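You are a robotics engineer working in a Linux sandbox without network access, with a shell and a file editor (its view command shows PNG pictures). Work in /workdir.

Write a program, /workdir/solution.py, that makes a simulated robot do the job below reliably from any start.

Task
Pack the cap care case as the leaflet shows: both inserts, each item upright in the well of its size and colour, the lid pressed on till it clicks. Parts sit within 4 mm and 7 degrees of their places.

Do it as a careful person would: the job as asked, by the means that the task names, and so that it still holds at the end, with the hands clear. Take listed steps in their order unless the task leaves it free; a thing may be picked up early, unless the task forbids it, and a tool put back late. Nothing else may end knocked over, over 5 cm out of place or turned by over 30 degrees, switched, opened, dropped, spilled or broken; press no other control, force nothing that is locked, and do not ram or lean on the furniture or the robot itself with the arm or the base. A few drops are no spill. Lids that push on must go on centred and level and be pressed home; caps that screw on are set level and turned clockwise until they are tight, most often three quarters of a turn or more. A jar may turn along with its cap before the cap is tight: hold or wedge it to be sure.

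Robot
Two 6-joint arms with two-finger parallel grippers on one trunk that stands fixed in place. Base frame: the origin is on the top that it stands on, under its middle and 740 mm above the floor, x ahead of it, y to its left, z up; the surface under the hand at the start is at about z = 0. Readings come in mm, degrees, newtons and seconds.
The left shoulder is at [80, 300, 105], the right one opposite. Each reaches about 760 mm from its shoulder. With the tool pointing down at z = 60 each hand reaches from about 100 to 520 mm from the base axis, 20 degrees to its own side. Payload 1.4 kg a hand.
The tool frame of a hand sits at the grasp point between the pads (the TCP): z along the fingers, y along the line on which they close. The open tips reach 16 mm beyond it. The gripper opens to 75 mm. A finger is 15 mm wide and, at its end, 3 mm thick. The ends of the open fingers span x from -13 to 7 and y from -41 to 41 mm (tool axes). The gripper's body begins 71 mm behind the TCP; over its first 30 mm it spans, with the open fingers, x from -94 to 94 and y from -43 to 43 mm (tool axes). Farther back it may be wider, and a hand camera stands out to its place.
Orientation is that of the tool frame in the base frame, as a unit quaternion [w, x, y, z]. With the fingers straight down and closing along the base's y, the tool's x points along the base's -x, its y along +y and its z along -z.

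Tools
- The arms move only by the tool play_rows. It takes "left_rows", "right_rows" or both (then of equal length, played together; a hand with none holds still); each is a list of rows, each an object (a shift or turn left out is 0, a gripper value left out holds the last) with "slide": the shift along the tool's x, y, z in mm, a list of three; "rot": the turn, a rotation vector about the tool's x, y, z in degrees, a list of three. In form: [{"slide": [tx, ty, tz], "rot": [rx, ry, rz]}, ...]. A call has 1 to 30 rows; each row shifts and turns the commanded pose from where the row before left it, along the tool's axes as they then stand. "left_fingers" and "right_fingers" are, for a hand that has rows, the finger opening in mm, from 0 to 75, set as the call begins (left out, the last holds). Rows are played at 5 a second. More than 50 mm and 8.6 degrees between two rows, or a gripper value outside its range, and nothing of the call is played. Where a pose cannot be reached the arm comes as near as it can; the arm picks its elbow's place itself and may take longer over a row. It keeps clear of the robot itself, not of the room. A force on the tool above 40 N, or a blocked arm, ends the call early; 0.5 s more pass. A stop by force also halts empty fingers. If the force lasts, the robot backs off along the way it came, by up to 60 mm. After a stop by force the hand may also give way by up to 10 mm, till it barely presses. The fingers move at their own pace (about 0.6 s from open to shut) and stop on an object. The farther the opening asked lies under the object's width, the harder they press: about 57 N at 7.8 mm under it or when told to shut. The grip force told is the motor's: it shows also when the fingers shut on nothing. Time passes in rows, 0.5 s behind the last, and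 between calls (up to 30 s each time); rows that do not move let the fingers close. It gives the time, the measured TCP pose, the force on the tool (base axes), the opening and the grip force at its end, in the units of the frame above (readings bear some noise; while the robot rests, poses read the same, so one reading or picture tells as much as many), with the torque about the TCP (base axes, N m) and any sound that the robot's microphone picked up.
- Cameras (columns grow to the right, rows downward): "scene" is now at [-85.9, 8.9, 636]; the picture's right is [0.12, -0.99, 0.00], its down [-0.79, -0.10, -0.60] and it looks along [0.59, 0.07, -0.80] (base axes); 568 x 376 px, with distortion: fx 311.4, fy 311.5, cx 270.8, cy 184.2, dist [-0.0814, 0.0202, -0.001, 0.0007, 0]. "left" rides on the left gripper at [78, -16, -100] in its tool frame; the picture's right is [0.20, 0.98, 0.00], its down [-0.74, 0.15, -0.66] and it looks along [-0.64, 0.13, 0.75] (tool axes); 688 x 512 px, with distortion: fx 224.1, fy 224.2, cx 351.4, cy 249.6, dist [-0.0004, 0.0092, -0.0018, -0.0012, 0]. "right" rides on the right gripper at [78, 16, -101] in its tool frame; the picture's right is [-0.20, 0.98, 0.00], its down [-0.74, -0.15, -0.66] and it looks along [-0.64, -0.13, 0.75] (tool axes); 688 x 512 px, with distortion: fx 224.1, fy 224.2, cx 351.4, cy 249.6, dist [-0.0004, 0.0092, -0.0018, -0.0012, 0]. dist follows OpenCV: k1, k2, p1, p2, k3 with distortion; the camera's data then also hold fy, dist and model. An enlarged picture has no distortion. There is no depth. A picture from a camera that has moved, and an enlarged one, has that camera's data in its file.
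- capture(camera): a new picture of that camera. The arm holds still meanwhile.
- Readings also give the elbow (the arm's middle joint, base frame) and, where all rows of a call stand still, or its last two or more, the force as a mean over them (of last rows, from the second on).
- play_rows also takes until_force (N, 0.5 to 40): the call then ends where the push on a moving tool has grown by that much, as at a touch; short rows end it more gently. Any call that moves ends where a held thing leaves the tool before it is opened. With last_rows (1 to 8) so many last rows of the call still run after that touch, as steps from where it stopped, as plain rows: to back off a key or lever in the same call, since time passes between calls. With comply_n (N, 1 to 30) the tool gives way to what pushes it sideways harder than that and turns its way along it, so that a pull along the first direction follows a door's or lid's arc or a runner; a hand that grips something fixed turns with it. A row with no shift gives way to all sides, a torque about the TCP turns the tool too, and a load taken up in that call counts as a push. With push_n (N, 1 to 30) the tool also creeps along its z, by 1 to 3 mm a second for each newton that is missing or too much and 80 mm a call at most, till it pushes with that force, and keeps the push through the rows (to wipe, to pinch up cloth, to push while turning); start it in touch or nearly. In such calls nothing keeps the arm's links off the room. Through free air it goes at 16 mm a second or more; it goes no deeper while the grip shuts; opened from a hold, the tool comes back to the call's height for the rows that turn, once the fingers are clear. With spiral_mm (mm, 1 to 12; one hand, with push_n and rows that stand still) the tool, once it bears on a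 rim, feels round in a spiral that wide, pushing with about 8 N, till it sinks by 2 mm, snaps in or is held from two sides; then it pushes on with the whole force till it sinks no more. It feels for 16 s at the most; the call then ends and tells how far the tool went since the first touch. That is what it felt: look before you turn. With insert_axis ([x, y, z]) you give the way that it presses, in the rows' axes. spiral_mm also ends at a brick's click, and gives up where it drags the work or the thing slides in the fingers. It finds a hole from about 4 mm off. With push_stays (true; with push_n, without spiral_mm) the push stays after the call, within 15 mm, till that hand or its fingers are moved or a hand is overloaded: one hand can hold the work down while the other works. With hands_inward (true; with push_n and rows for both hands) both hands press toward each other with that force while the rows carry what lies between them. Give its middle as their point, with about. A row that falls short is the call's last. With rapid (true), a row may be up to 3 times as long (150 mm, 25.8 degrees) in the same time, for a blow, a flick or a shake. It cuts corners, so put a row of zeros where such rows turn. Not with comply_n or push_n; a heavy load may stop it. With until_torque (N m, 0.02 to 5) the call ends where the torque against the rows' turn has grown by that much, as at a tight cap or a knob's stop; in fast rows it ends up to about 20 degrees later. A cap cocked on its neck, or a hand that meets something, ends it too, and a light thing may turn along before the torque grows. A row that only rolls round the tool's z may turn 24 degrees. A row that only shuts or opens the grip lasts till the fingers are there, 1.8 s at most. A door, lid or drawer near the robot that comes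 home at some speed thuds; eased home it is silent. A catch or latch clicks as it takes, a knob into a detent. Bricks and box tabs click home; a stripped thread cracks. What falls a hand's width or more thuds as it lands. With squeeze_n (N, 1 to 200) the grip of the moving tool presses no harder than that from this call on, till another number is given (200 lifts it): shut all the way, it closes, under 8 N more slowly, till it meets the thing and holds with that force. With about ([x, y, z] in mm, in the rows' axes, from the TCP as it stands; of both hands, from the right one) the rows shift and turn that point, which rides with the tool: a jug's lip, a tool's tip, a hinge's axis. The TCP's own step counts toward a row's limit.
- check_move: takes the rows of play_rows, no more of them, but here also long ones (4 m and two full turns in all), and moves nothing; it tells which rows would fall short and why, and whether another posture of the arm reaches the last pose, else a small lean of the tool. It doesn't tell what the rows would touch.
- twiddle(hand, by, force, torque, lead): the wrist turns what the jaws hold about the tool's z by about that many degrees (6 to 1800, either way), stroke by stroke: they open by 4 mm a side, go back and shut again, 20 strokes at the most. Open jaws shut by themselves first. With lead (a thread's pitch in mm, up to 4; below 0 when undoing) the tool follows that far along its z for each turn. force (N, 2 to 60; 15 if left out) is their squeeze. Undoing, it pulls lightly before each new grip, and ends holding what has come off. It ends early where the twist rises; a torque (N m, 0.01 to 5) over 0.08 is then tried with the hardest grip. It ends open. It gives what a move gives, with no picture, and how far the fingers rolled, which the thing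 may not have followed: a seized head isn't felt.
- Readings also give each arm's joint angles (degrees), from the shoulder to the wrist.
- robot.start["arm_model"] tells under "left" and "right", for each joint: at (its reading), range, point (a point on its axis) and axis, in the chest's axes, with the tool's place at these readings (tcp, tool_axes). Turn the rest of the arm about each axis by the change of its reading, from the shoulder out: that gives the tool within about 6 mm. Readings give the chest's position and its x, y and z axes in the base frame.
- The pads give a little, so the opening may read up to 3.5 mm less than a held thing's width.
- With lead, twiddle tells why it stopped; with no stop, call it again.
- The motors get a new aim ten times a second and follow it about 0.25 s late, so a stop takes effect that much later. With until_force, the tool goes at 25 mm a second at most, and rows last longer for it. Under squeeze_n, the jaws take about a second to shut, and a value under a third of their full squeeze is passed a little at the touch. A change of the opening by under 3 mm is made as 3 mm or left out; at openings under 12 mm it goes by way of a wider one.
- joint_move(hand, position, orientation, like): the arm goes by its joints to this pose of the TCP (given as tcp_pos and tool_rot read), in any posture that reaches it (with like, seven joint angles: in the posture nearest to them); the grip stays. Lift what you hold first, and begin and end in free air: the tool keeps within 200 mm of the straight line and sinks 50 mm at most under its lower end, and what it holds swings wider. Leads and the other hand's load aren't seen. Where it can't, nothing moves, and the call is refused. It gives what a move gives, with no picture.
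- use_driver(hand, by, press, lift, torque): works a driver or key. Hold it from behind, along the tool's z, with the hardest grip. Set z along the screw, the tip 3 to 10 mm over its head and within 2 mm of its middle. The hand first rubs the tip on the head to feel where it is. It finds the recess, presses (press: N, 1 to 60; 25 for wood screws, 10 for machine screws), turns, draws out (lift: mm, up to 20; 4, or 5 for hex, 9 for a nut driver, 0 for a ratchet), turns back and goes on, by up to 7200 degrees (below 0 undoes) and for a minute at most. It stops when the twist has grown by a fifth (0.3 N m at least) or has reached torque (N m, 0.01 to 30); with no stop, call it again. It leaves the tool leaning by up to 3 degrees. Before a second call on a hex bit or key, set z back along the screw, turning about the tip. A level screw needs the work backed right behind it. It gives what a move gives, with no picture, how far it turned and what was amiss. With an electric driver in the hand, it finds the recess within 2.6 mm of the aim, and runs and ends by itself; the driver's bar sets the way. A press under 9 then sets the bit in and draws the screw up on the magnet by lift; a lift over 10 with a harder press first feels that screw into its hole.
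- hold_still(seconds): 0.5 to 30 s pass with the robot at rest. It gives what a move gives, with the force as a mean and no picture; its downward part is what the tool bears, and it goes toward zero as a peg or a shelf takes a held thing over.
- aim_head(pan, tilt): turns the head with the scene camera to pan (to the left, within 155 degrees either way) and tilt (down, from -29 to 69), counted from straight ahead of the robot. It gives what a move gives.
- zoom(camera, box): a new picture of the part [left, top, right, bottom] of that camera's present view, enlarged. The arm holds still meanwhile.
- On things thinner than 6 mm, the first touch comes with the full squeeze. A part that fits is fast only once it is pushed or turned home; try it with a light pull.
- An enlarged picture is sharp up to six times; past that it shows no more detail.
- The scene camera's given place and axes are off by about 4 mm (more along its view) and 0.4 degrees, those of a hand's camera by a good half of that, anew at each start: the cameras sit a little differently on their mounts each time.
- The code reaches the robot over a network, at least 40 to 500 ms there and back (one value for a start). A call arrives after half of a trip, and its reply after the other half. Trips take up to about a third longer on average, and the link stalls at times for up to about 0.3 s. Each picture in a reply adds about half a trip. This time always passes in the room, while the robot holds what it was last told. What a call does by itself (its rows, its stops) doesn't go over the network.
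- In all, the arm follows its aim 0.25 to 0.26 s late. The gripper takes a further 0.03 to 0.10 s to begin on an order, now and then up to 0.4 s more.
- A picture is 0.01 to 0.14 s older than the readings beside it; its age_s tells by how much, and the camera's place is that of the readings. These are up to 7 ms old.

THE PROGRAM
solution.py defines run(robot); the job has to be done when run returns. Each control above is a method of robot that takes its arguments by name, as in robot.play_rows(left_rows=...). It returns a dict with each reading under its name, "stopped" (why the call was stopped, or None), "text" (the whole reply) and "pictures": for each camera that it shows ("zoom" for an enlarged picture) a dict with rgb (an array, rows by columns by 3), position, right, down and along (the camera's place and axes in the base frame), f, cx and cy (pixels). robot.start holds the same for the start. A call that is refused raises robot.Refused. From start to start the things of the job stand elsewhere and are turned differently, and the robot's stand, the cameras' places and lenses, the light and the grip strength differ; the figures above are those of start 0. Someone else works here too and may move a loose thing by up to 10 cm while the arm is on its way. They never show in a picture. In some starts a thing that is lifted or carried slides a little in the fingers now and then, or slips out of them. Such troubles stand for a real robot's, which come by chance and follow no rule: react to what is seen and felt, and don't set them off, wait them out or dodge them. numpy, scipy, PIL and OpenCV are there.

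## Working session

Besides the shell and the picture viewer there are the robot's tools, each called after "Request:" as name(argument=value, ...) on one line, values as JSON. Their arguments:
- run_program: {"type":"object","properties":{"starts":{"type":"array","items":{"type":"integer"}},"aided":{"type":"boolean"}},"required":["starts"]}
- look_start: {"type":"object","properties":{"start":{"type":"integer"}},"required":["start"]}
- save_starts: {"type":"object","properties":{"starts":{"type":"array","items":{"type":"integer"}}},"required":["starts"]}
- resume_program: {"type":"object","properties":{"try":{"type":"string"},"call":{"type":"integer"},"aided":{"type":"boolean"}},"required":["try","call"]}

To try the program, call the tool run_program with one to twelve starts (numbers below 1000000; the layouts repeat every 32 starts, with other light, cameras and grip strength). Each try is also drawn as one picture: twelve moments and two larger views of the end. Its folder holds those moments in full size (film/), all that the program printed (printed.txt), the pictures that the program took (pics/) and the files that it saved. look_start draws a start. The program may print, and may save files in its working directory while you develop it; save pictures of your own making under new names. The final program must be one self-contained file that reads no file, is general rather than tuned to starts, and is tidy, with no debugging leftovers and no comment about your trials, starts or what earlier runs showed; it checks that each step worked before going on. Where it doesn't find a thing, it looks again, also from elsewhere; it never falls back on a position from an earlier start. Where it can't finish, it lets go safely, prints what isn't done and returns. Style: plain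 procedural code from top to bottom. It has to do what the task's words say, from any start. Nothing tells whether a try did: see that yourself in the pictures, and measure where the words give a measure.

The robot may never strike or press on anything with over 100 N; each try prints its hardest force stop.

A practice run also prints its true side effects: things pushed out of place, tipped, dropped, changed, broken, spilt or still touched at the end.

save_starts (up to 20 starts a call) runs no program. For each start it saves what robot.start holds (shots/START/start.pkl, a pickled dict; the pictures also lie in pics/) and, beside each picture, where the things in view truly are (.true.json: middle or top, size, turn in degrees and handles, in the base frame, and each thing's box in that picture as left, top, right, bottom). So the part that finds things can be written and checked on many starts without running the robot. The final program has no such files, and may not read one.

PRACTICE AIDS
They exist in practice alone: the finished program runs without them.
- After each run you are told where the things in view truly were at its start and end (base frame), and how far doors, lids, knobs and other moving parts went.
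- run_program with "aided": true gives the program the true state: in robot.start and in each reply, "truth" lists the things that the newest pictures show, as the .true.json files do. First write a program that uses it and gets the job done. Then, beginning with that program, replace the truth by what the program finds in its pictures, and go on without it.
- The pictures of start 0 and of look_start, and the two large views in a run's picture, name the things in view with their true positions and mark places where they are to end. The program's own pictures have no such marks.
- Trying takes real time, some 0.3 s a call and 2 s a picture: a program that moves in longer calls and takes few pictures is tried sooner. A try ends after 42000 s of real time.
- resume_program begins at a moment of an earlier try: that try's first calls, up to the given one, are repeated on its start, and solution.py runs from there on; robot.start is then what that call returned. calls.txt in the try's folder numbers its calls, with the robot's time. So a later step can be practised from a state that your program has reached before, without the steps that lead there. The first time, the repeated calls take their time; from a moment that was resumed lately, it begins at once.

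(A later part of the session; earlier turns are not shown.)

```bash
cd /workdir && cat src/50_find.py src/55_clear.py src/60_move.py
```

```text
# ---------------------------------------------------------------- finding things

PENS = [name for name in ITEMS if ITEMS[name][6] == 'pen']
LARGE = ['care case', 'case lid', 'grey insert', 'green insert', 'leaflet']
SMALL = sorted(ITEMS, key=lambda name: name == 'black fabric pen')
NEEDED = SMALL + LARGE[:4]
IN_RACK = lifted(np.eye(4), 4.0)
SURE, CERTAIN = 0.52, 0.7


def tones_at(job, view, points, blur=1.4):
    """The tones that a view shows at points of the base frame, and whether they lie in it."""
    places, inside = shown(job, view, points)
    return probe(blurred(view, blur), places), inside


def taken(job, name, points, margin=5):
    """Whether points of the table lie under some other thing."""
    out = np.zeros(len(points), bool)
    for other in set(job.frames) - {name, 'pen rack'}:
        shape, frame = SHAPES[other], where(job, other)
        local = np.abs(carry(inverse(frame), points) - shape['middle'])
        out |= (local < np.array([shape['a'], shape['b'] or shape['a'], shape['height'] / 2 + 8]) + margin).all(1)
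    return out


def colour_score(job, view, name, poses, step):
    """How well a view shows a thing's colours at each of these poses, and other colours round its top."""
    shape = SHAPES[name]
    height, a, b, colour = shape['patch']
    spots = shape['spots'][::1 + len(shape['spots']) // 45]
    tones, inside = tones_at(job, view, carry(poses, spots[:, :3]))
    eye = carry(inverse(poses), [camera_of(job, view)[0][:3, 3]])
    facing = inside & ((unit(eye - spots[:, :3]) * spots[:, 3:6]).sum(-1) > 0.3)
    score = (likeness(tones, spots[:, 6:], spots[:, 5]) * facing).sum(1) / (facing.sum(1) + 2)
    for grow, sign in ((-1, 0.5), (1.5, -0.7)):
        points = contour(a + grow * step, b and b + grow * step, (a + b) / 5)[0] + height * UP
        tones, inside = tones_at(job, view, carry(poses, points))
        score += sign * (likeness(tones, COLOURS[colour]) * inside).sum(1) / (inside.sum(1) + 2)
    return score


def prospects(job, view, name, rest, centre, radius):
    """The likeliest poses, with their scores, of a thing that rests so: one for each blob of its colour."""
    shape = SHAPES[name]
    height, a, b, colour = shape['patch']
    size, level = min(a, b or a), (height + rest[2, 3]) * UP
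    step = float(np.clip(size / 5, 3, 7))
    grid = table_grid(step, centre, radius)
    tones, inside = tones_at(job, view, grid + level)
    like = likeness(tones, COLOURS[colour]) * inside
    blob = cv2.GaussianBlur(like, (0, 0), 0.45 * size / step) - 0.7 * cv2.GaussianBlur(like, (0, 0), 1.6 * max(a, b) / step)
    cells = grid.reshape(-1, 3)[np.argsort(-blob.ravel())[:min(4000, (blob > 0.05).sum())]]
    solids = view['arms'] + job.walls + solids_of(job, set(job.frames) - {name, 'case lid'})
    cells = cells[~hidden(cells + level, camera_of(job, view)[0][:3, 3], solids, 3) & ~taken(job, name, cells)]
    yaws = np.arange(-12, 13, 4) if name == 'leaflet' else np.arange(0, shape['period'] or 1, np.clip(500 / max(a, b), 6, 20))
    found = []
    while len(cells) and len(found) < (3 if name in BAYS else 10):
        distance = norm(cells - cells[0])
        near = cells[distance < 5.5 * step]
        poses = (standing(near[:, :1], near[:, 1:2], yaws) @ rest).reshape(-1, 4, 4)
        score = colour_score(job, view, name, poses, step)
        found.append((score.max(), poses[np.argmax(score)], view, rest))
        cells = cells[distance >= max(5.5 * step, size)]
    return found


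def rests_of(name):
    """The ways in which a thing may rest with its middle over the origin: upright first, then on its sides."""
    shape = SHAPES[name]
    sides = [(spin(1, 90), shape['a'])] * (name in ITEMS) + [(spin(0, 90), shape['b'])] * (name in ITEMS and shape['b'] > 0)
    return [np.eye(4)] + [pose(half * UP, turn) @ pose(-shape['middle']) for turn, half in sides]


def rummage(job, view, name, centre, radius):
    """The likeliest poses, with their scores, of a thing that may have fallen: on the table, or askew on something."""
    shape, back = SHAPES[name], inverse(camera_of(job, view)[0])
    scale = view['f'] / carry(back, [centre])[0, 2]
    cells = table_grid(4 / scale, centre, radius).reshape(-1, 3)
    cells = cells[shown(job, view, cells)[1]]
    raised = taken(job, name, cells, 5 + shape['a'] * (name not in ITEMS))
    found = []
    for rest, level in itertools.product(rests_of(name), (0, CASE_FLOOR + INSERT_TOP)):
        places = cells[raised if level else ~taken(job, name, cells, 0)] + level * UP
        period = shape['period'] if lean_of(rest) < 45 else 360
        for yaw in np.arange(0, period or 1, np.clip(500 / shape['extent'], 6, 15)) if len(places) else ():
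            turned = standing(0, 0, yaw) @ rest
            marks = features(view, shape, back @ pose(centre + level * UP) @ turned, ())
            if len(marks['points']) >= 12:
                score = match(view, marks, back @ pose(places) @ turned, 2.0)
                found.append((score.max(), pose(places[np.argmax(score)]) @ turned, view, None if level else rest))
    found.sort(key=lambda option: -option[0])
    return [option for option in found if option[3] is not None][:20] + [option for option in found if option[3] is None][:10]


def try_pose(job, view, name, guess, rest):
    """A sighting of a thing near a guess, as (quality, pose, rest); without a rest it may lie anyhow."""
    shape, camera = SHAPES[name], camera_of(job, view)[0]
    turn = 4 if shape['extent'] > 60 else 10 * bool(shape['period'] or lean_of(guess) > 45)
    believe(job, name, guess, doubt_of(guess, 2 + shape['extent'] / 25, turn, *((6, 10) if rest is None else ())))
    fit = measure(job, view, name)
    del job.frames[name], job.parents[name]
    if not fit:
        return 0.0, guess, rest
    frame = camera @ fit['seen']
    if rest is not None:
        foot = frame @ inverse(rest)
        sight = foot[:3, 3] - camera[:3, 3]
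        x, y, _ = foot[:3, 3] - sight * foot[2, 3] / min(sight[2], -1)
        frame = standing(x, y, yaw_of(foot)) @ rest
    return fit['quality'] * min(1, 0.4 + fit['share']) - 0.06 * (rest is None), frame, rest


def find(job, views, name, centre=None, radius=None):
    """The sightings of a thing that stands upright, best first."""
    rest, found = IN_RACK if name in PENS else np.eye(4), []
    options = [option for view in views for option in prospects(job, view, name, rest, centre, radius)]
    for _, frame, view, _ in sorted(options, key=lambda option: -option[0])[:8]:
        found += [try_pose(job, view, name, frame @ standing(0, 0, turn), rest) for turn in (0, 180)[:1 + (name in BAYS)]]
        if max(sight[0] for sight in found) > CERTAIN:
            break
    return sorted(found, key=lambda sight: -sight[0])


def adopt(job, name, sights, least):
    """Believe the best of some sightings if it is good enough; the head looks closely at doubtful ones."""
    shape, places, closer = SHAPES[name], [], []
    sights = sorted(sights, key=lambda sight: -sight[0])
    if name in ITEMS and least < CERTAIN and sights and sights[0][0] < CERTAIN:
        for quality, frame, rest in sights:
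            middle = carry(frame, [shape['middle']])[0]
            if quality > 0.3 and len(places) < 3 and all(norm(middle - place) > 25 for place in places):
                places.append(middle)
                view = look(job, 'scene', middle, shape['extent'] + 45)
                near = [sight for sight in sights if norm(carry(sight[1], [shape['middle']])[0] - middle) < 25][:6]
                again = max([try_pose(job, view, name, *sight[1:]) for sight in near], key=lambda sight: sight[0])
                closer.append(again if again[0] else (quality, frame, rest))
    quality, frame, rest = max(closer or sights, key=lambda sight: sight[0], default=(0, None, None))
    if quality > least:
        believe(job, name, frame, doubt_of(frame, 5, 3, *((6, 5) if rest is None else ())))


def wood_map(job, views, grid):
    """For points of the table: above zero where the views show wood, below where they show something else."""
    points = grid.reshape(-1, 3)
    score, count = np.zeros(len(points)), np.zeros(len(points))
    for view in views:
        places, bare = bare_points(job, view, points)
        tones = probe(blurred(view, 1.4), places[bare])
        warmth = tones[:, 0] - tones[:, 2]
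        score[bare] += np.clip(np.minimum(warmth - 0.39, 0.17 - np.abs(tones[:, 0] - tones[:, 1] - 0.38 * warmth)) / 0.08, -1, 1)
        count[bare] += 1
    return (score / np.maximum(count, 1)).reshape(grid.shape[:-1])


def find_walls(job, views):
    """The walls stand where the table's wood ends, ahead and to either side."""
    job.walls, grid = [], table_grid(5, np.zeros(3), 1000)[200:]
    score, xs, ys = wood_map(job, views, grid), grid[:, 0, 0], grid[0, :, 1]
    score[taken(job, None, grid.reshape(-1, 3), -5).reshape(score.shape)] = 1
    across = score[xs < 600].sum(0)
    right, left = ys[::-1][np.argmax(np.cumsum(across[::-1]))], ys[np.argmax(np.cumsum(across))]
    back = xs[np.argmax(np.cumsum(score[:, (ys > right) & (ys < left)].sum(1)))]
    for name in set(job.frames) - {'leaflet', 'pen rack'}:
        x, y, _ = carry(where(job, name), body_balls(name)[:, :3]).T
        back, right, left = max(back, x.max() + 6), min(right, y.min() - 6), max(left, y.max() + 6)
    job.walls = [box_planes((back, -1500, -50), (1500, 1500, 1000)), box_planes((-500, -1500, -50), (1500, right, 1000)),
                 box_planes((-500, left, -50), (1500, 1500, 1000))]


def label_side(job, view):
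    """A view's vote on whether the case's label is at the side taken for its front; the better it shows a side, the louder."""
    frame, eye = where(job, 'care case'), camera_of(job, view)[0][:3, 3]
    side = -np.sign(carry(inverse(frame), [eye])[0, 1])
    xs = np.r_[np.linspace(-48, 48, 25), np.linspace(-140, -70, 12), np.linspace(70, 140, 12)]
    points = carry(frame, [(x, -side * 99.5, z) for z in (6, 9, 12) for x in xs])
    places, inside = shown(job, view, points)
    inside &= ~hidden(points, eye, solids_of(job, job.frames) + view['arms'], 0)
    light, label = probe(blurred(view, 0.8), places)[:, 0], np.abs(np.tile(xs, 3)) < 60
    if min((inside & label).sum(), (inside & ~label).sum()) < 20:
        return 0.0
    along, up = unit(places[24] - places[0]), places[2 * len(xs) + 12] - places[12]
    contrast = np.percentile(light[inside & label], 75) - np.percentile(light[inside & ~label], 75)
    return side * (along[0] * up[1] - along[1] * up[0]) ** 2 * np.clip(contrast - 0.25, -0.25, 0.25)


def observe(job, view, names, least=0.5):
    """Refine what is believed of these things from a view; gives those that it confirmed."""
    confirmed = []
    for name in names:
        fit = measure(job, view, name) if in_sight(job, view, name) else None
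        if fit and fit['quality'] > least and fit['share'] > 0.3:
            learn(job, view, name, fit, doubt_of(where(job, name), 2, 2), name)
            confirmed.append(name)
    return confirmed


def in_sight(job, view, name):
    return name in job.frames and shown(job, view, carry(where(job, name), [SHAPES[name]['middle']]))[1][0]


# ---------------------------------------------------------------- keeping clear

PARK = np.array([0.0, -35, 80, 20, 90, 0])
CRUISE = np.array([0.0, -10, 80, 78, 90, 0])
WIDE_BERTH = 22.0


def other_hand(hand):
    return 'left' if hand == 'right' else 'right'


def parked(job, hand):
    return norm(tool_of(hand, job.joints[hand])[:3, 3] - tool_of(hand, PARK)[:3, 3]) < 45


def bounded(planes):
    """A solid with the middle and the half sizes of a box round it."""
    centre = np.linalg.lstsq(planes[:, :3], planes[:, 3], rcond=None)[0]
    reach = planes[:, 3] - planes[:, :3] @ centre
    return planes, centre, np.minimum(0.5 * reach @ np.abs(planes[:, :3]), 1.75 * reach.max())


def obstacles(job, hand, without=()):
    """All that a hand has to keep clear of, with the other arm parked."""
    other = other_hand(hand)
    frames = links(other, job.joints[other] if parked(job, other) else PARK)
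    solids = [moved_planes(frames[link], box) for link, box in LINK_BOXES]
    solids += STAND + job.walls + solids_of(job, set(job.frames) - set(without))
    return [bounded(planes) for planes in solids]


def gaps_of(points, radii, solids, enough=40.0):
    """For each set of balls: the narrowest gap between them and the solids, up to what is enough."""
    flat, sizes = points.reshape(-1, 3), np.broadcast_to(radii, points.shape[:-1]).ravel()
    gaps = np.full(len(flat), enough)
    if len(flat):
        low, high = flat.min(0) - sizes.max() - enough, flat.max(0) + sizes.max() + enough
        for planes, centre, half in solids:
            if (centre + half > low).all() and (centre - half < high).all():
                near = np.flatnonzero(flat[:, 2] - sizes < centre[2] + half[2] + enough)
                for axis in (1, 0):
                    near = near[np.abs(flat[near, axis] - centre[axis]) - sizes[near] < half[axis] + enough]
                gaps[near] = np.minimum(gaps[near], (planes[:, :3] @ flat[near].T - planes[:, 3:]).max(0) - sizes[near])
    return gaps.reshape(points.shape[:-1]).min(-1)


def body_gap(hand, joints, balls):
    """The gap between the balls that ride with a tool and the rods round each arm's foot and upper arm that the robot keeps it off."""
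    frames, other, gaps = links(hand, joints), other_hand(hand), []
    rods = [(pose(arm_base(arm)), (0, -73, -78), (0, 73, -78), 47) for arm in HANDS]
    rods += [(upper, (0, 0, 0), (0, 0, UPPER_ARM), 46) for upper in (frames[1], links(other, PARK)[1])]
    for frame, low, high, radius in rods:
        local = carry(inverse(frame) @ frames[-1], balls[:, :3])
        gaps.append((norm(local - np.clip(local, low, high)) - 0.6 * balls[:, 3]).min(-1) - radius)
    return np.min(gaps, 0)


def clearance(job, hand, joints, balls, solids):
    """The narrowest gap round an arm, and round the balls that ride with its tool, for many sets of joint angles."""
    frames = true_links(job, hand, joints)
    groups = [(frames[-1], balls)] + list(zip(frames, LINK_BALLS))
    points = np.concatenate([carry(frame, group[:, :3]) for frame, group in groups], -2)
    radii = np.concatenate([group[:, 3] for _, group in groups])
    return np.min([gaps_of(points, radii, solids), (points[..., 2] - radii).min(-1), body_gap(hand, joints, balls)], 0)


def body_balls(name):
    """A thing's outside as balls in its own axes."""
    shape = SHAPES[name]
    if name in ITEMS:
        ring = contour(shape['a'], shape['b'], 8)[0]
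        points = np.vstack([ring + z * UP for z in np.linspace(0, shape['height'], 7)] + [np.zeros((1, 3))])
        return np.c_[points, np.zeros(len(points))]
    a, b, top = (72, 92, INSERT_TOP) if name in BAYS else (154, 99, LID_TOP)
    points = [contour(a, b, 9)[0] + z * UP for z in np.linspace(0, top, 2 + int(top / 30))]
    points.append([(x, y, z) for x in (-a, a) for y in (-b, b) for z in (0, top)])
    points.append([(x, y, 0 if name in BAYS else top - 2) for x in np.arange(12 - a, a, 12) for y in np.arange(12 - b, b, 12)][::1 if name in BAYS else 5])
    points = np.vstack(points)
    return np.c_[points, np.zeros(len(points))]


def loaded_balls(hand, opening, name, grip):
    """The hand and a thing that it holds with the tool posed so in the thing's axes; a leaning grip may creep straight."""
    body, lean = body_balls(name), np.degrees(np.arcsin(grip[2, 1]))
    straight = pose(grip[:3, 3]) @ nudge(np.r_[0, 0, 0, lean * unit(np.cross(UP, grip[:3, 1]))]) @ pose(rot=grip[:3, :3])
    bodies = [np.c_[carry(inverse(way), body[:, :3]), body[:, 3]] for way in (grip, straight)[:1 + (abs(lean) > 4)]]
    return np.vstack([hand_balls(hand, opening), *bodies])


def workable(hand, joints):
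    """Degrees to spare in the joints; none where the wrist would come back over the arm's base."""
    wrist = carry(inverse(links(hand, joints)[0]) @ links(hand, joints)[4], np.zeros((1, 3)))[..., 0, 0]
    return np.minimum(slack(joints), wrist - 50)


def route(job, hand, start, goal, balls, solids):
    """Joint angles to pass on a free way from start to goal, the goal included; None if none is found."""
    random = np.random.default_rng([len(job.packed), len(job.mishaps)])
    ends = np.array([start, goal])
    marks = np.array([[0, 0, 0], [84, 0, -107], [-95, 0, -70], [0, 60, 0]])
    end_gaps, end_places = clearance(job, hand, ends, balls, solids), tool_of(hand, ends)[:, :3, 3]

    def passable(joints, berth):
        away = norm(tool_of(hand, joints)[:, None, :3, 3] - end_places)
        wanted = np.minimum(berth, (np.minimum(end_gaps, 0.8 * end_gaps) - 0.5 + berth / 120 * away).min(1))
        return (clearance(job, hand, joints, balls, solids) >= wanted) & (workable(hand, joints) > min(2, workable(hand, ends).min() - 1))

    for berth, count in ((WIDE_BERTH, 30), (WIDE_BERTH / 2, 120), (WIDE_BERTH / 4, 300)):
        nodes = [ends]
        for end in ends:
            tool = tool_of(hand, end)
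            nodes.append(joints_of(hand, pose(np.outer((20, 40, 70, 100), UP)) @ tool))
            nodes.append(joints_of(hand, tool @ pose(np.outer((-25, -50, -90), UP))))
            high = np.r_[end[0], CRUISE[1:5], end[5]]
            nodes.append(np.linspace(end, high, 5)[1:])
            toward = end + (high - end) * random.uniform(0, 1, (count, 1)) ** 2
            nodes.append(toward + random.normal(size=(count, 6)) * [14, 14, 16, 22, 14, 25] * random.uniform(0.1, 1.2, (count, 1)))
        between = np.linspace(start, goal, count)
        between[:, 1:5] += (CRUISE + random.normal(size=(count, 6)) * 14 - between)[:, 1:5] * random.uniform(0.3, 1.2, (count, 1))
        nodes = np.vstack(nodes + [between])
        nodes = nodes[(np.arange(len(nodes)) < 2) | passable(nodes, berth)]
        places = carry(tool_of(hand, nodes), marks)
        lengths = np.maximum(norm(places[:, None] - places).max(-1), 2.5 * np.abs(nodes[:, None] - nodes).max(-1))
        costs, tried = lengths + 40, set()
        while len(tried) < 5 * count:
            before = dijkstra(costs, indices=0, return_predecessors=True)[1]
            if before[1] < 0:
                break
            way = [1]
            while way[0]:
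                way.insert(0, before[way[0]])
            for i, j in zip(way, way[1:]):
                if (i, j) not in tried:
                    tried.add((i, j))
                    line = np.linspace(nodes[i], nodes[j], int(lengths[i, j] / max(berth / 2, 7)) + 3)[1:-1]
                    if not (passable(line[::4], berth).all() and passable(line, berth).all()):
                        costs[i, j] = costs[j, i] = 0
                        costs[:, [i, j]] += 20 * (costs[:, [i, j]] > 0)
                        break
            else:
                return nodes[way[1:]]
    return None


# ---------------------------------------------------------------- moving


def take_reply(job, reply):
    job.reply = reply
    job.clicked |= any(sound in str(reply.get('heard')) for sound in ('snap', 'click'))
    for hand in HANDS:
        note_joints(job, hand, tool_read(reply, hand))
        job.openings[hand] = reply[hand + '_opening']


def play(job, hand, aims, **options):
    """Command the tool through these poses; false if the robot stopped on the way or fell short.

    job.aims keeps the commanded axes, in which rows count, and the place that the tool has truly got to.
    """
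    if 'fingers' in options:
        options[hand + '_fingers'] = float(np.clip(options.pop('fingers'), 0, 75))
    for first in range(0, len(aims), 30):
        rows, last = [], job.aims[hand]
        for aim in aims[first:first + 30]:
            step = step_of(inverse(last) @ aim).round(1)
            rows.append(dict(slide=step[:3].tolist(), rot=step[3:].tolist()))
            last = last @ nudge(step)
        try:
            take_reply(job, job.robot.play_rows(**{hand + '_rows': rows}, **options))
        except job.robot.Refused:
            return False
        miss = step_of(inverse(last) @ tool_read(job.reply, hand))
        job.aims[hand] = last @ nudge(np.r_[miss[:3], miss[3:] * (0.2 if norm(miss[3:]) < 3 else 1)])
        if job.reply['stopped'] or norm(miss[:3]) > 25 or norm(miss[3:]) > 10:
            return False
    return True


def glide(job, hand, tools, pace, **options):
    """Take the tool in straight lines through these true poses, by so many mm a row."""
    aims, read = [job.aims[hand]], tool_of(hand, job.joints[hand])
    for goal in tool_of(hand, joints_for(job, hand, np.reshape(tools, (-1, 4, 4)))):
        step = step_of(inverse(read) @ goal)
        count = int(max(norm(step[:3]) / pace, norm(step[3:]) / 4)) + 1
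        aims += list(aims[-1] @ nudge(np.outer(np.arange(1, count + 1) / count, step)))
        read = goal
    return play(job, hand, aims[1:], **options)


def follow(job, hand, waypoints, **options):
    """Go by the joints through these joint angles, slowing down at each."""
    aims, last = [], joints_of(hand, job.aims[hand])
    for joints in waypoints:
        count = len(joint_line(hand, last, joints)) + 2
        shares = np.cumsum(np.r_[0.35, 0.7, np.ones(max(count - 3, 0)), 0.7, 0.25])
        aims += list(tool_of(hand, last + np.outer(shares / shares[-1], joints - last)))
        last = joints
    return play(job, hand, aims, **options)


def held_balls(job, hand, opening):
    for name in job.frames:
        if job.parents[name] == hand:
            return loaded_balls(hand, opening, name, inverse(where(job, name)) @ true_tool(job, hand)), [name]
    return hand_balls(hand, opening), []


def travel(job, hand, goal, berth=0.0, **options):
    """Take an arm along a free way to these joint angles, with the other one parked.

    With a berth, it stops short of them where the gap round it falls under that.
    """
    if goal is not PARK and not park(job, other_hand(hand)):
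        return False
    balls, held = held_balls(job, hand, max(job.openings[hand], options.get('fingers', 0)))
    solids = obstacles(job, hand, held)
    way = route(job, hand, job.joints[hand], goal, balls, solids)
    if way is not None and berth:
        line = np.concatenate([np.linspace(a, b, 41)[1:] for a, b in zip([job.joints[hand], *way], way)])
        away = norm(tool_of(hand, line)[:, :3, 3] - tool_of(hand, goal)[:3, 3])
        last = np.flatnonzero((clearance(job, hand, line, balls, solids) > berth) | (away > 90)).max(initial=0)
        way = [*way[:last // 40], line[last]]
    return way is not None and follow(job, hand, way, **options)


def park(job, *hands):
    return all([parked(job, hand) or travel(job, hand, PARK) for hand in hands])
```

```bash
cd /workdir && cat src/65_plan.py src/70_survey.py
```

```text
# ---------------------------------------------------------------- choosing grips

TILTS = (-38, -30, -22, -12, 0, 8, 16, 24, 31, 38, 44, 50)
STEEP_TILTS = (-90, -55, -48, -41, -35, 44, 50, 55, 61, 75, 90)
LEANS = (0, -8, 8, -16, 16, -23, 23, -30, 30)
GAPE, RELEASE = 16.0, 7.0
NEVER = 1e3


def turns_of(name):
    """The turns that leave a thing alike, as a column."""
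    return standing(0, 0, np.arange(0, 360, SHAPES[name]['period'] or 15))[:, None]


def grips_of(name):
    """Tool poses in a thing's axes, by turn and by kind; each kind's width and cost.

    The tool tilts about the line on which the fingers close. On a handle it may also lean across that line, to reach farther.
    """
    shape = SHAPES[name]
    if name in BAYS:
        holds = [(yaw, INSERT_TOP, 12, lean, 0.0) for yaw in (90, 270) for lean in LEANS]
        holds += [(yaw, INSERT_TOP, 32, 0, 1.5) for yaw in (0, 180)]
    elif name == 'case lid':
        holds = [(0, LID_TOP, 24, lean, 0.0) for lean in LEANS]
    elif shape['b']:
        holds = [(yaw, INSERT_TOP + up, 2 * shape[side], 0, cost + up / 6)
                 for yaw, side, cost in ((90, 'a', 0.0), (0, 'b', 0.8)) for up in (0, 5)]
    elif ITEMS[name][6] == 'bottle':
        holds = [(0, 30, 30, 0, 0.0), (0, 55, 20.6, 0, 1.2)]
    else:
        holds = [(0, max(INSERT_TOP, shape['height'] - 32) + up, 2 * shape['a'], 0, up / 6) for up in (0, 5)]
    poses, widths, costs = [], [], []
    for (yaw, level, width, lean, cost), tilt in itertools.product(holds, TILTS):
        turn = grip_turn(0, tilt)
        tips = pose([0, 0, level + 3.5 + (width / 2 + 6.5) * abs(np.sin(np.radians(lean)))], spin(2, yaw) @ spin(0, lean))
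        poses.append(tips @ pose(-(FINGER_POINTS @ turn[2]).min() * UP, turn))
        widths.append(width)
        costs.append(cost + ((tilt - 5) / 35) ** 2 + lean ** 2 / 130)
    return SimpleNamespace(poses=turns_of(name) @ np.array(poses), widths=np.array(widths), costs=np.array(costs))


def fallen_grips(name):
    """Like grips_of, for a thing on its side: steep ones, with the fingertips short of the table."""
    shape = SHAPES[name]
    sides = [(0, shape['a'], shape['b'] or shape['a'])] + [(90, shape['b'], shape['a'])] * bool(shape['b'])
    poses, widths, costs = [], [], []
    for (yaw, half, across), tilt, level in itertools.product(sides, STEEP_TILTS, (shape['height'] / 2, shape['height'] - 10)):
        turn, side = grip_turn(0, tilt), np.sign(tilt)
        tips = FINGER_POINTS[FINGER_POINTS[:, 2] > 0] @ turn.T
        place = side * (min(half - 1.5, 12) - (side * tips[:, 0]).max()), 0, level - (turn @ [-1, 0, 10])[2]
        poses.append(standing(0, 0, yaw) @ pose(place, turn))
        widths.append(20.6 if 'bottle' in name and level > 60 else 2 * across)
        costs.append(0.0 if abs(tilt) < 62 else 3.0)
    return SimpleNamespace(poses=turns_of(name) @ np.array(poses), widths=np.array(widths), costs=np.array(costs))


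def aloft(job, hand, name, tool, grip, rise):
    """The pose of a tool with a thing in its grip, raised so far.

    Where the wrist can't bend for that, the thing hangs aslant. A leaning grip is drawn farther up and in, so that it may swing.
    """
    shape, frame = SHAPES[name], tool @ inverse(grip)
    foot = list(itertools.product((-shape['a'], shape['a']), (-shape['b'], shape['b']), [0]))
    ease = np.clip(1.6 * (joints_for(job, hand, lifted(tool, rise))[..., 3:4] - 80), 0, 18)
    axis = unit(np.cross(tool[..., :3, 3] - arm_base(hand), UP))
    held = pose(frame[..., :3, 3]) @ nudge(np.concatenate([0 * axis, ease * axis], -1)) @ pose(rot=frame[..., :3, :3])
    dip = carry(frame, foot)[..., 2].min(-1) - carry(held, foot)[..., 2].min(-1)
    swing = 0.7 * shape['b'] * np.abs(grip[..., 2, 1:2]) * (UP + np.cross(axis, UP))
    return pose((rise + dip)[..., None] * UP + swing) @ held @ grip


def backed_off(name, tool, share=1.0):
    """The tool drawn up, square to the line on which the fingers close, till they are clear of the thing."""
    across = tool[..., :3, 1]
    return pose(share * (58 if 'bottle' in name else 40 if name in ITEMS else 33) * unit(UP - across * across[..., 2:])) @ tool


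def rise_of(name, frame, solids):
    """How far a thing has to go straight up from this pose to be free of what stands round it."""
    body, rises = body_balls(name), np.array([22.0, 33, 43, 55, 67, 79, 97])
    gaps = gaps_of(carry(pose(np.outer(rises, UP)) @ frame, body[:, :3]), body[:, 3], solids, 11.5)
    return rises[np.argmax(gaps - rises / 200)]


def strain(job, hand, name, tools):
    """The joint angles at tool poses and on the way back from them, and how awkward these are."""
    joints = joints_for(job, hand, np.array([backed_off(name, tools, share) for share in (0, 0.5, 1)]))
    spare = workable(hand, joints)
    costs = (np.maximum(20 - spare[:2], 0) ** 2).mean(0) / 60 + (joints[0, ..., 5] / 110) ** 2 + ((joints[0, ..., 4] - 90) / 50) ** 2
    return joints, np.where(spare.min(0) > 2, costs, NEVER)


def station(job, hand, name, grips, frame, gape, kinds=True):
    """What it costs to take a thing, or to let it go, at this pose: for each kind of grip, at its best turn."""
    solids = obstacles(job, hand, [name])
    itself = [bounded(moved_planes(frame, planes)) for planes in SHAPES[name]['solids']]
    rise, tools = rise_of(name, frame, solids), frame @ grips.poses
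    joints, costs = strain(job, hand, name, tools)
    joints = np.concatenate([joints, [joints_for(job, hand, aloft(job, hand, name, tools, grips.poses, rise))]])
    if gape == RELEASE:
        costs += (np.maximum(150 - lean_of(tools), 0) / 10) ** 2 + 75 * tools[..., 2, 1] ** 2
    costs = np.where(kinds & (workable(hand, joints[-1]) > 2), costs, NEVER)
    for width in set(grips.widths):
        for stage in range(4):
            pick = (costs < NEVER) & (grips.widths == width)
            if pick.any():
                balls = hand_balls(hand, width + gape * (stage < 3))
                costs[pick] += NEVER * (clearance(job, hand, joints[stage, pick], balls, solids + itself * (stage < 3)) < 1)
        pick = (costs < NEVER) & (grips.widths == width)
        if pick.any():
            balls = hand_balls(hand, width + gape)
            room = clearance(job, hand, joints_for(job, hand, lifted(tools[pick], 6)), balls, solids)
            elbow_room = body_gap(hand, joints[:, pick], balls).min(0)
            costs[pick] += np.maximum(9.5 - room, 0) / 3 + np.maximum(16 - elbow_room, 0) / 2
    for arm, failed in job.mishaps:
        costs += 2.5 * (arm == hand) * (np.abs(joints[0] - failed).max(-1) < 12)
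    best = costs.argmin(0), np.arange(len(grips.widths))
    return SimpleNamespace(hand=hand, frame=frame, rise=rise, costs=costs[best], grips=grips.poses[best], at=joints[0][best], above=joints[-1][best])


def place_of(name):
    """What a thing is to end on, and its pose there."""
    if name in ITEMS:
        return ITEMS[name][0], standing(*ITEMS[name][1:3])
    return 'care case', standing(BAYS[name], 0, 0, CASE_FLOOR) if name in BAYS else standing(0, 0, 0, LID_SEAT)


def best_leg(job, name, grips, pairs, parent):
    """The cheapest way to carry a thing between a pair of stations for which a route is found."""
    options = [(grips.costs[kind] + take.costs[kind] + put.costs[kind], kind, take, put) for take, put in pairs for kind in range(len(grips.costs))]
    routes = 0
    for cost, kind, take, put in sorted(options, key=lambda option: option[0])[:20]:
        if cost >= NEVER or routes == 3:
            break
        hand, grip, width = take.hand, take.grips[kind], grips.widths[kind]
        balls, solids = loaded_balls(hand, width, name, grip), obstacles(job, hand, [name])
        ends = np.array([take.above[kind], put.above[kind]])
        if clearance(job, hand, ends[int(job.parents[name] == hand):], balls, solids).min() < 2:
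            continue
        routes += 1
        if route(job, hand, *ends, balls, solids) is not None:
            target = inverse(where(job, parent)) @ put.frame @ put.grips[kind] @ inverse(grip)
            return SimpleNamespace(name=name, hand=hand, grip=grip, width=width, lift=take.rise, rise=put.rise,
                                   parent=parent, target=target, cost=cost, start=take.at[kind], end=put.at[kind])
    return None


def stopovers(job, name, rest):
    """Poses where a thing may rest so for a while, the room round each, and what it then rides on."""
    shape, grid = SHAPES[name], table_grid(5)
    points = grid.reshape(-1, 3) + 8 * UP
    free = cv2.resize(job.bare, grid.shape[1::-1]).ravel() > -0.5
    case = moved_planes(where(job, 'care case'), box_planes((-154, -99, 0), (154, 99, CASE_TOP)))
    for planes in STAND + TURRETS + job.walls + solids_of(job, set(job.frames) - {name}) + [case]:
        free &= (planes[:, :3] @ points.T - planes[:, 3:]).max(0) > 0
    distance = 5 * cv2.distanceTransform(np.uint8(free.reshape(grid.shape[:2])), cv2.DIST_L2, 5) - 3
    x, y, _ = grid[::4, ::4][distance[::4, ::4] > min(shape['a'], shape['b'] or shape['a'])].T
    yaws = np.arange(0, (shape['period'] or 1) if lean_of(rest) < 45 else 360, 15 if name in LARGE else 30)
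    frames = standing(x[:, None], y[:, None], yaws).reshape(-1, 4, 4) @ rest
    frames = frames[np.minimum(*[norm(frames[:, :2, 3] - arm_base(hand)[:2]) for hand in HANDS]) < 560]
    sizes = itertools.product((1, 0.6, 0.2), [0]) if name in LARGE else itertools.product([1], (0, shape['height']))
    outline = np.vstack([contour(shape['a'] * part, shape['b'] * part, 12)[0] + height * UP for part, height in sizes])
    room = probe(distance, (carry(frames, outline) - grid[0, 0])[..., 1::-1] / 5).min(-1)
    frames, room = frames[room > 8], np.minimum(room[room > 8], 60)
    bays = [standing(x, 0, turn, CASE_FLOOR) for insert, x in BAYS.items() for turn in (0, 180) if name in BAYS and insert not in job.packed]
    frames = np.concatenate([frames, where(job, 'care case') @ np.reshape(bays, (-1, 4, 4))])
    return frames, np.r_[room, [8] * len(bays)], [None] * len(room) + ['care case'] * len(bays)


def hope_of(job, name, grips, ends, frames):
    """A quick guess at the cost of a leg between one of some stations and each of many poses."""
    hope = np.full(len(frames), NEVER)
    for end in ends:
        kinds = np.argsort(end.costs + grips.costs)[:min(10, (end.costs < NEVER).sum())]
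        near = norm(frames[:, :2, 3] - arm_base(end.hand)[:2]) < 600
        if len(kinds) and near.any():
            costs = strain(job, end.hand, name, frames[near, None, None] @ grips.poses[::1 + len(grips.poses) // 12, kinds])[1].min(1)
            hope[near] = np.minimum(hope[near], (costs + end.costs[kinds] + grips.costs[kinds]).min(1))
    return hope


def relay(job, name, grips, takes, rest, later, puts, least):
    """The best leg to a stopover, counting the leg from there to the puts in one of the later grips; None unless under least."""
    frames, room, parents = stopovers(job, name, rest)
    chosen = np.flatnonzero((np.random.default_rng(0).random(len(frames)) < 2500 / len(frames)) | (room == 8))
    frames, room, best = frames[chosen], room[chosen], None
    hope = hope_of(job, name, grips, takes, frames) + hope_of(job, name, later, puts, frames) + 20 / room
    for _ in range(25):
        if not len(hope) or hope.min() >= least:
            break
        index = np.argmin(hope)
        frame, parent = frames[index], parents[chosen[index]]
        hope[(norm(frames[:, :3, 3] - frame[:3, 3]) < 45) & (norm(frames[:, :3, :3] - frame[:3, :3]).max(-1) < 0.35)] = NEVER
        onward = 20 / room[index] + min((station(job, put.hand, name, later, frame, GAPE, put.costs < NEVER).costs + put.costs + later.costs).min()
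                                        for put in puts)
        if onward < least:
            pairs = [(take, station(job, take.hand, name, grips, frame, RELEASE if parent else GAPE, take.costs < NEVER)) for take in takes]
            leg = best_leg(job, name, grips, pairs, parent)
            if leg and leg.cost + onward < least:
                best, least = leg, leg.cost + onward - 1.5
    return best


def plan(job, name, onward=True):
    """The next leg of a thing's way to its place: straight there if it can be, else to where it can be taken anew.

    A thing that can't go on so, or isn't to, is put where it is easy to take, if it is held or lies on its side.
    """
    usual, frame, holder, best = grips_of(name), where(job, name), job.parents[name], None
    rests = rests_of(name)
    rest = rests[0] if lean_of(frame) < 60 else max(rests, key=lambda rest: abs(rest[2, :2] @ frame[2, :2]))
    grips = later = usual if rest is rests[0] else fallen_grips(name)
    if holder in HANDS:
        grip = inverse(frame) @ true_tool(job, holder)
        grips = SimpleNamespace(poses=turns_of(name) @ grip, widths=np.array([job.openings[holder] + 1]), costs=np.zeros(1))
        takes = [SimpleNamespace(hand=holder, rise=0, costs=np.zeros(1), grips=[grip], at=[None], above=[job.joints[holder]])]
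    else:
        takes = [station(job, hand, name, grips, frame, GAPE) for hand in HANDS]
    if onward:
        parent, local = place_of(name)
        place = where(job, parent) @ local
        best = best_leg(job, name, grips, [(take, station(job, take.hand, name, grips, place, RELEASE)) for take in takes], parent)
        if not best or best.cost > 6:
            puts = [station(job, hand, name, usual, place, RELEASE) for hand in HANDS]
            best = relay(job, name, grips, takes, rests[0], usual, puts, best.cost - 1 - 10 * (name in PENS) if best else NEVER) or best
    if not best and (holder in HANDS or rest is not rests[0]):
        anywhere = [SimpleNamespace(hand=hand, costs=NEVER * (later.costs > 2)) for hand in HANDS]
        best = relay(job, name, grips, takes, rest, later, anywhere, NEVER)
    return best


# ---------------------------------------------------------------- the first look round

ASIDE = np.array([0.0, 15, 40, 80, 90, 0])
OVERLOOKS = np.array([[0.0, -22, 96, 86, 90, 0], [45, -22, 96, 86, 100, -40]])


def sweep(job, pans):
    """Views of the table from the head: for each pan, a far and a near one."""
    lens, views = job.lenses['scene'], []
    for pan in pans:
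        job.robot.aim_head(pan=pan, tilt=58)
        views += [enlarge(job, 'scene', [lens['cx'], lens['cy'] + shift * lens['f']], 620 / lens['f']) for shift in (-0.22, 0.22)]
        if abs(pan) < 30:
            views.append(look_all(job, 'scene'))
    return views


def spot(job, views, names):
    """Find those of the named things whose place is not known; first the plain ones, as these may hide a part of the others."""
    for least, name in itertools.product((CERTAIN, SURE), names):
        if name not in job.frames and (name in ITEMS or least == SURE):
            pens = [where(job, pen)[:3, 3] for pen in PENS if pen in job.frames]
            near = np.mean(pens, 0) if name == 'black fabric pen' and pens else None
            chosen = [view for view in views if ('dist' in view) == (name == 'care case') or view['camera'] in HANDS]
            adopt(job, name, find(job, chosen, name, near, 130), least - 0.08 * (name in LARGE))
    if 'pen rack' not in job.frames and all(pen in job.frames for pen in PENS):
        places = np.array([where(job, pen)[:2, 3] for pen in PENS])
        along = np.linalg.svd(places - places.mean(0))[2][0]
        frame = standing(*places.mean(0), np.degrees(np.arctan2(along[1], along[0])))
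        believe(job, 'pen rack', frame, doubt_of(frame, 5, 3))


def survey(job):
    """Park the arms, find everything, and learn how the cameras and the arms are off. False if the case isn't found."""
    for hand in HANDS:
        joints = job.joints[hand]
        follow(job, hand, [np.array([joints[0], -10, 72, 80, 90, joints[5]]), np.array([0, -25, 80, 70, 90, 0]), PARK])
    views = sweep(job, (66, 22, -22, -66))
    spot(job, views, LARGE)
    find_walls(job, views)
    spot(job, views, SMALL)
    for hand, side in HANDS.items():
        if any(name not in job.frames for name in LARGE + SMALL) and travel(job, hand, ASIDE):
            more = sweep(job, (-85 * side, -55 * side, -20 * side))
            spot(job, more, LARGE + SMALL)
            views += more
    park(job, *HANDS)
    for name in LARGE[:4]:
        if name in job.frames:
            views.append(look(job, 'scene', carry(where(job, name), [SHAPES[name]['middle']])[0], SHAPES[name]['extent']))
    for view in views:
        if 'dist' not in view:
            observe(job, view, NEEDED + ['pen rack'])
    find_walls(job, views)
    job.bare = wood_map(job, views, table_grid(10))
    if 'care case' not in job.frames:
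        return False
    votes = sum(label_side(job, view) for view in views)
    for hand, joints in itertools.product(HANDS, OVERLOOKS):
        if travel(job, hand, joints):
            view = look_all(job, hand)
            if observe(job, view, NEEDED, 0.58):
                spot(job, [view], LARGE + SMALL)
                votes += label_side(job, view)
    if votes < 0:
        turn_round(job, 'care case')
    return True
```

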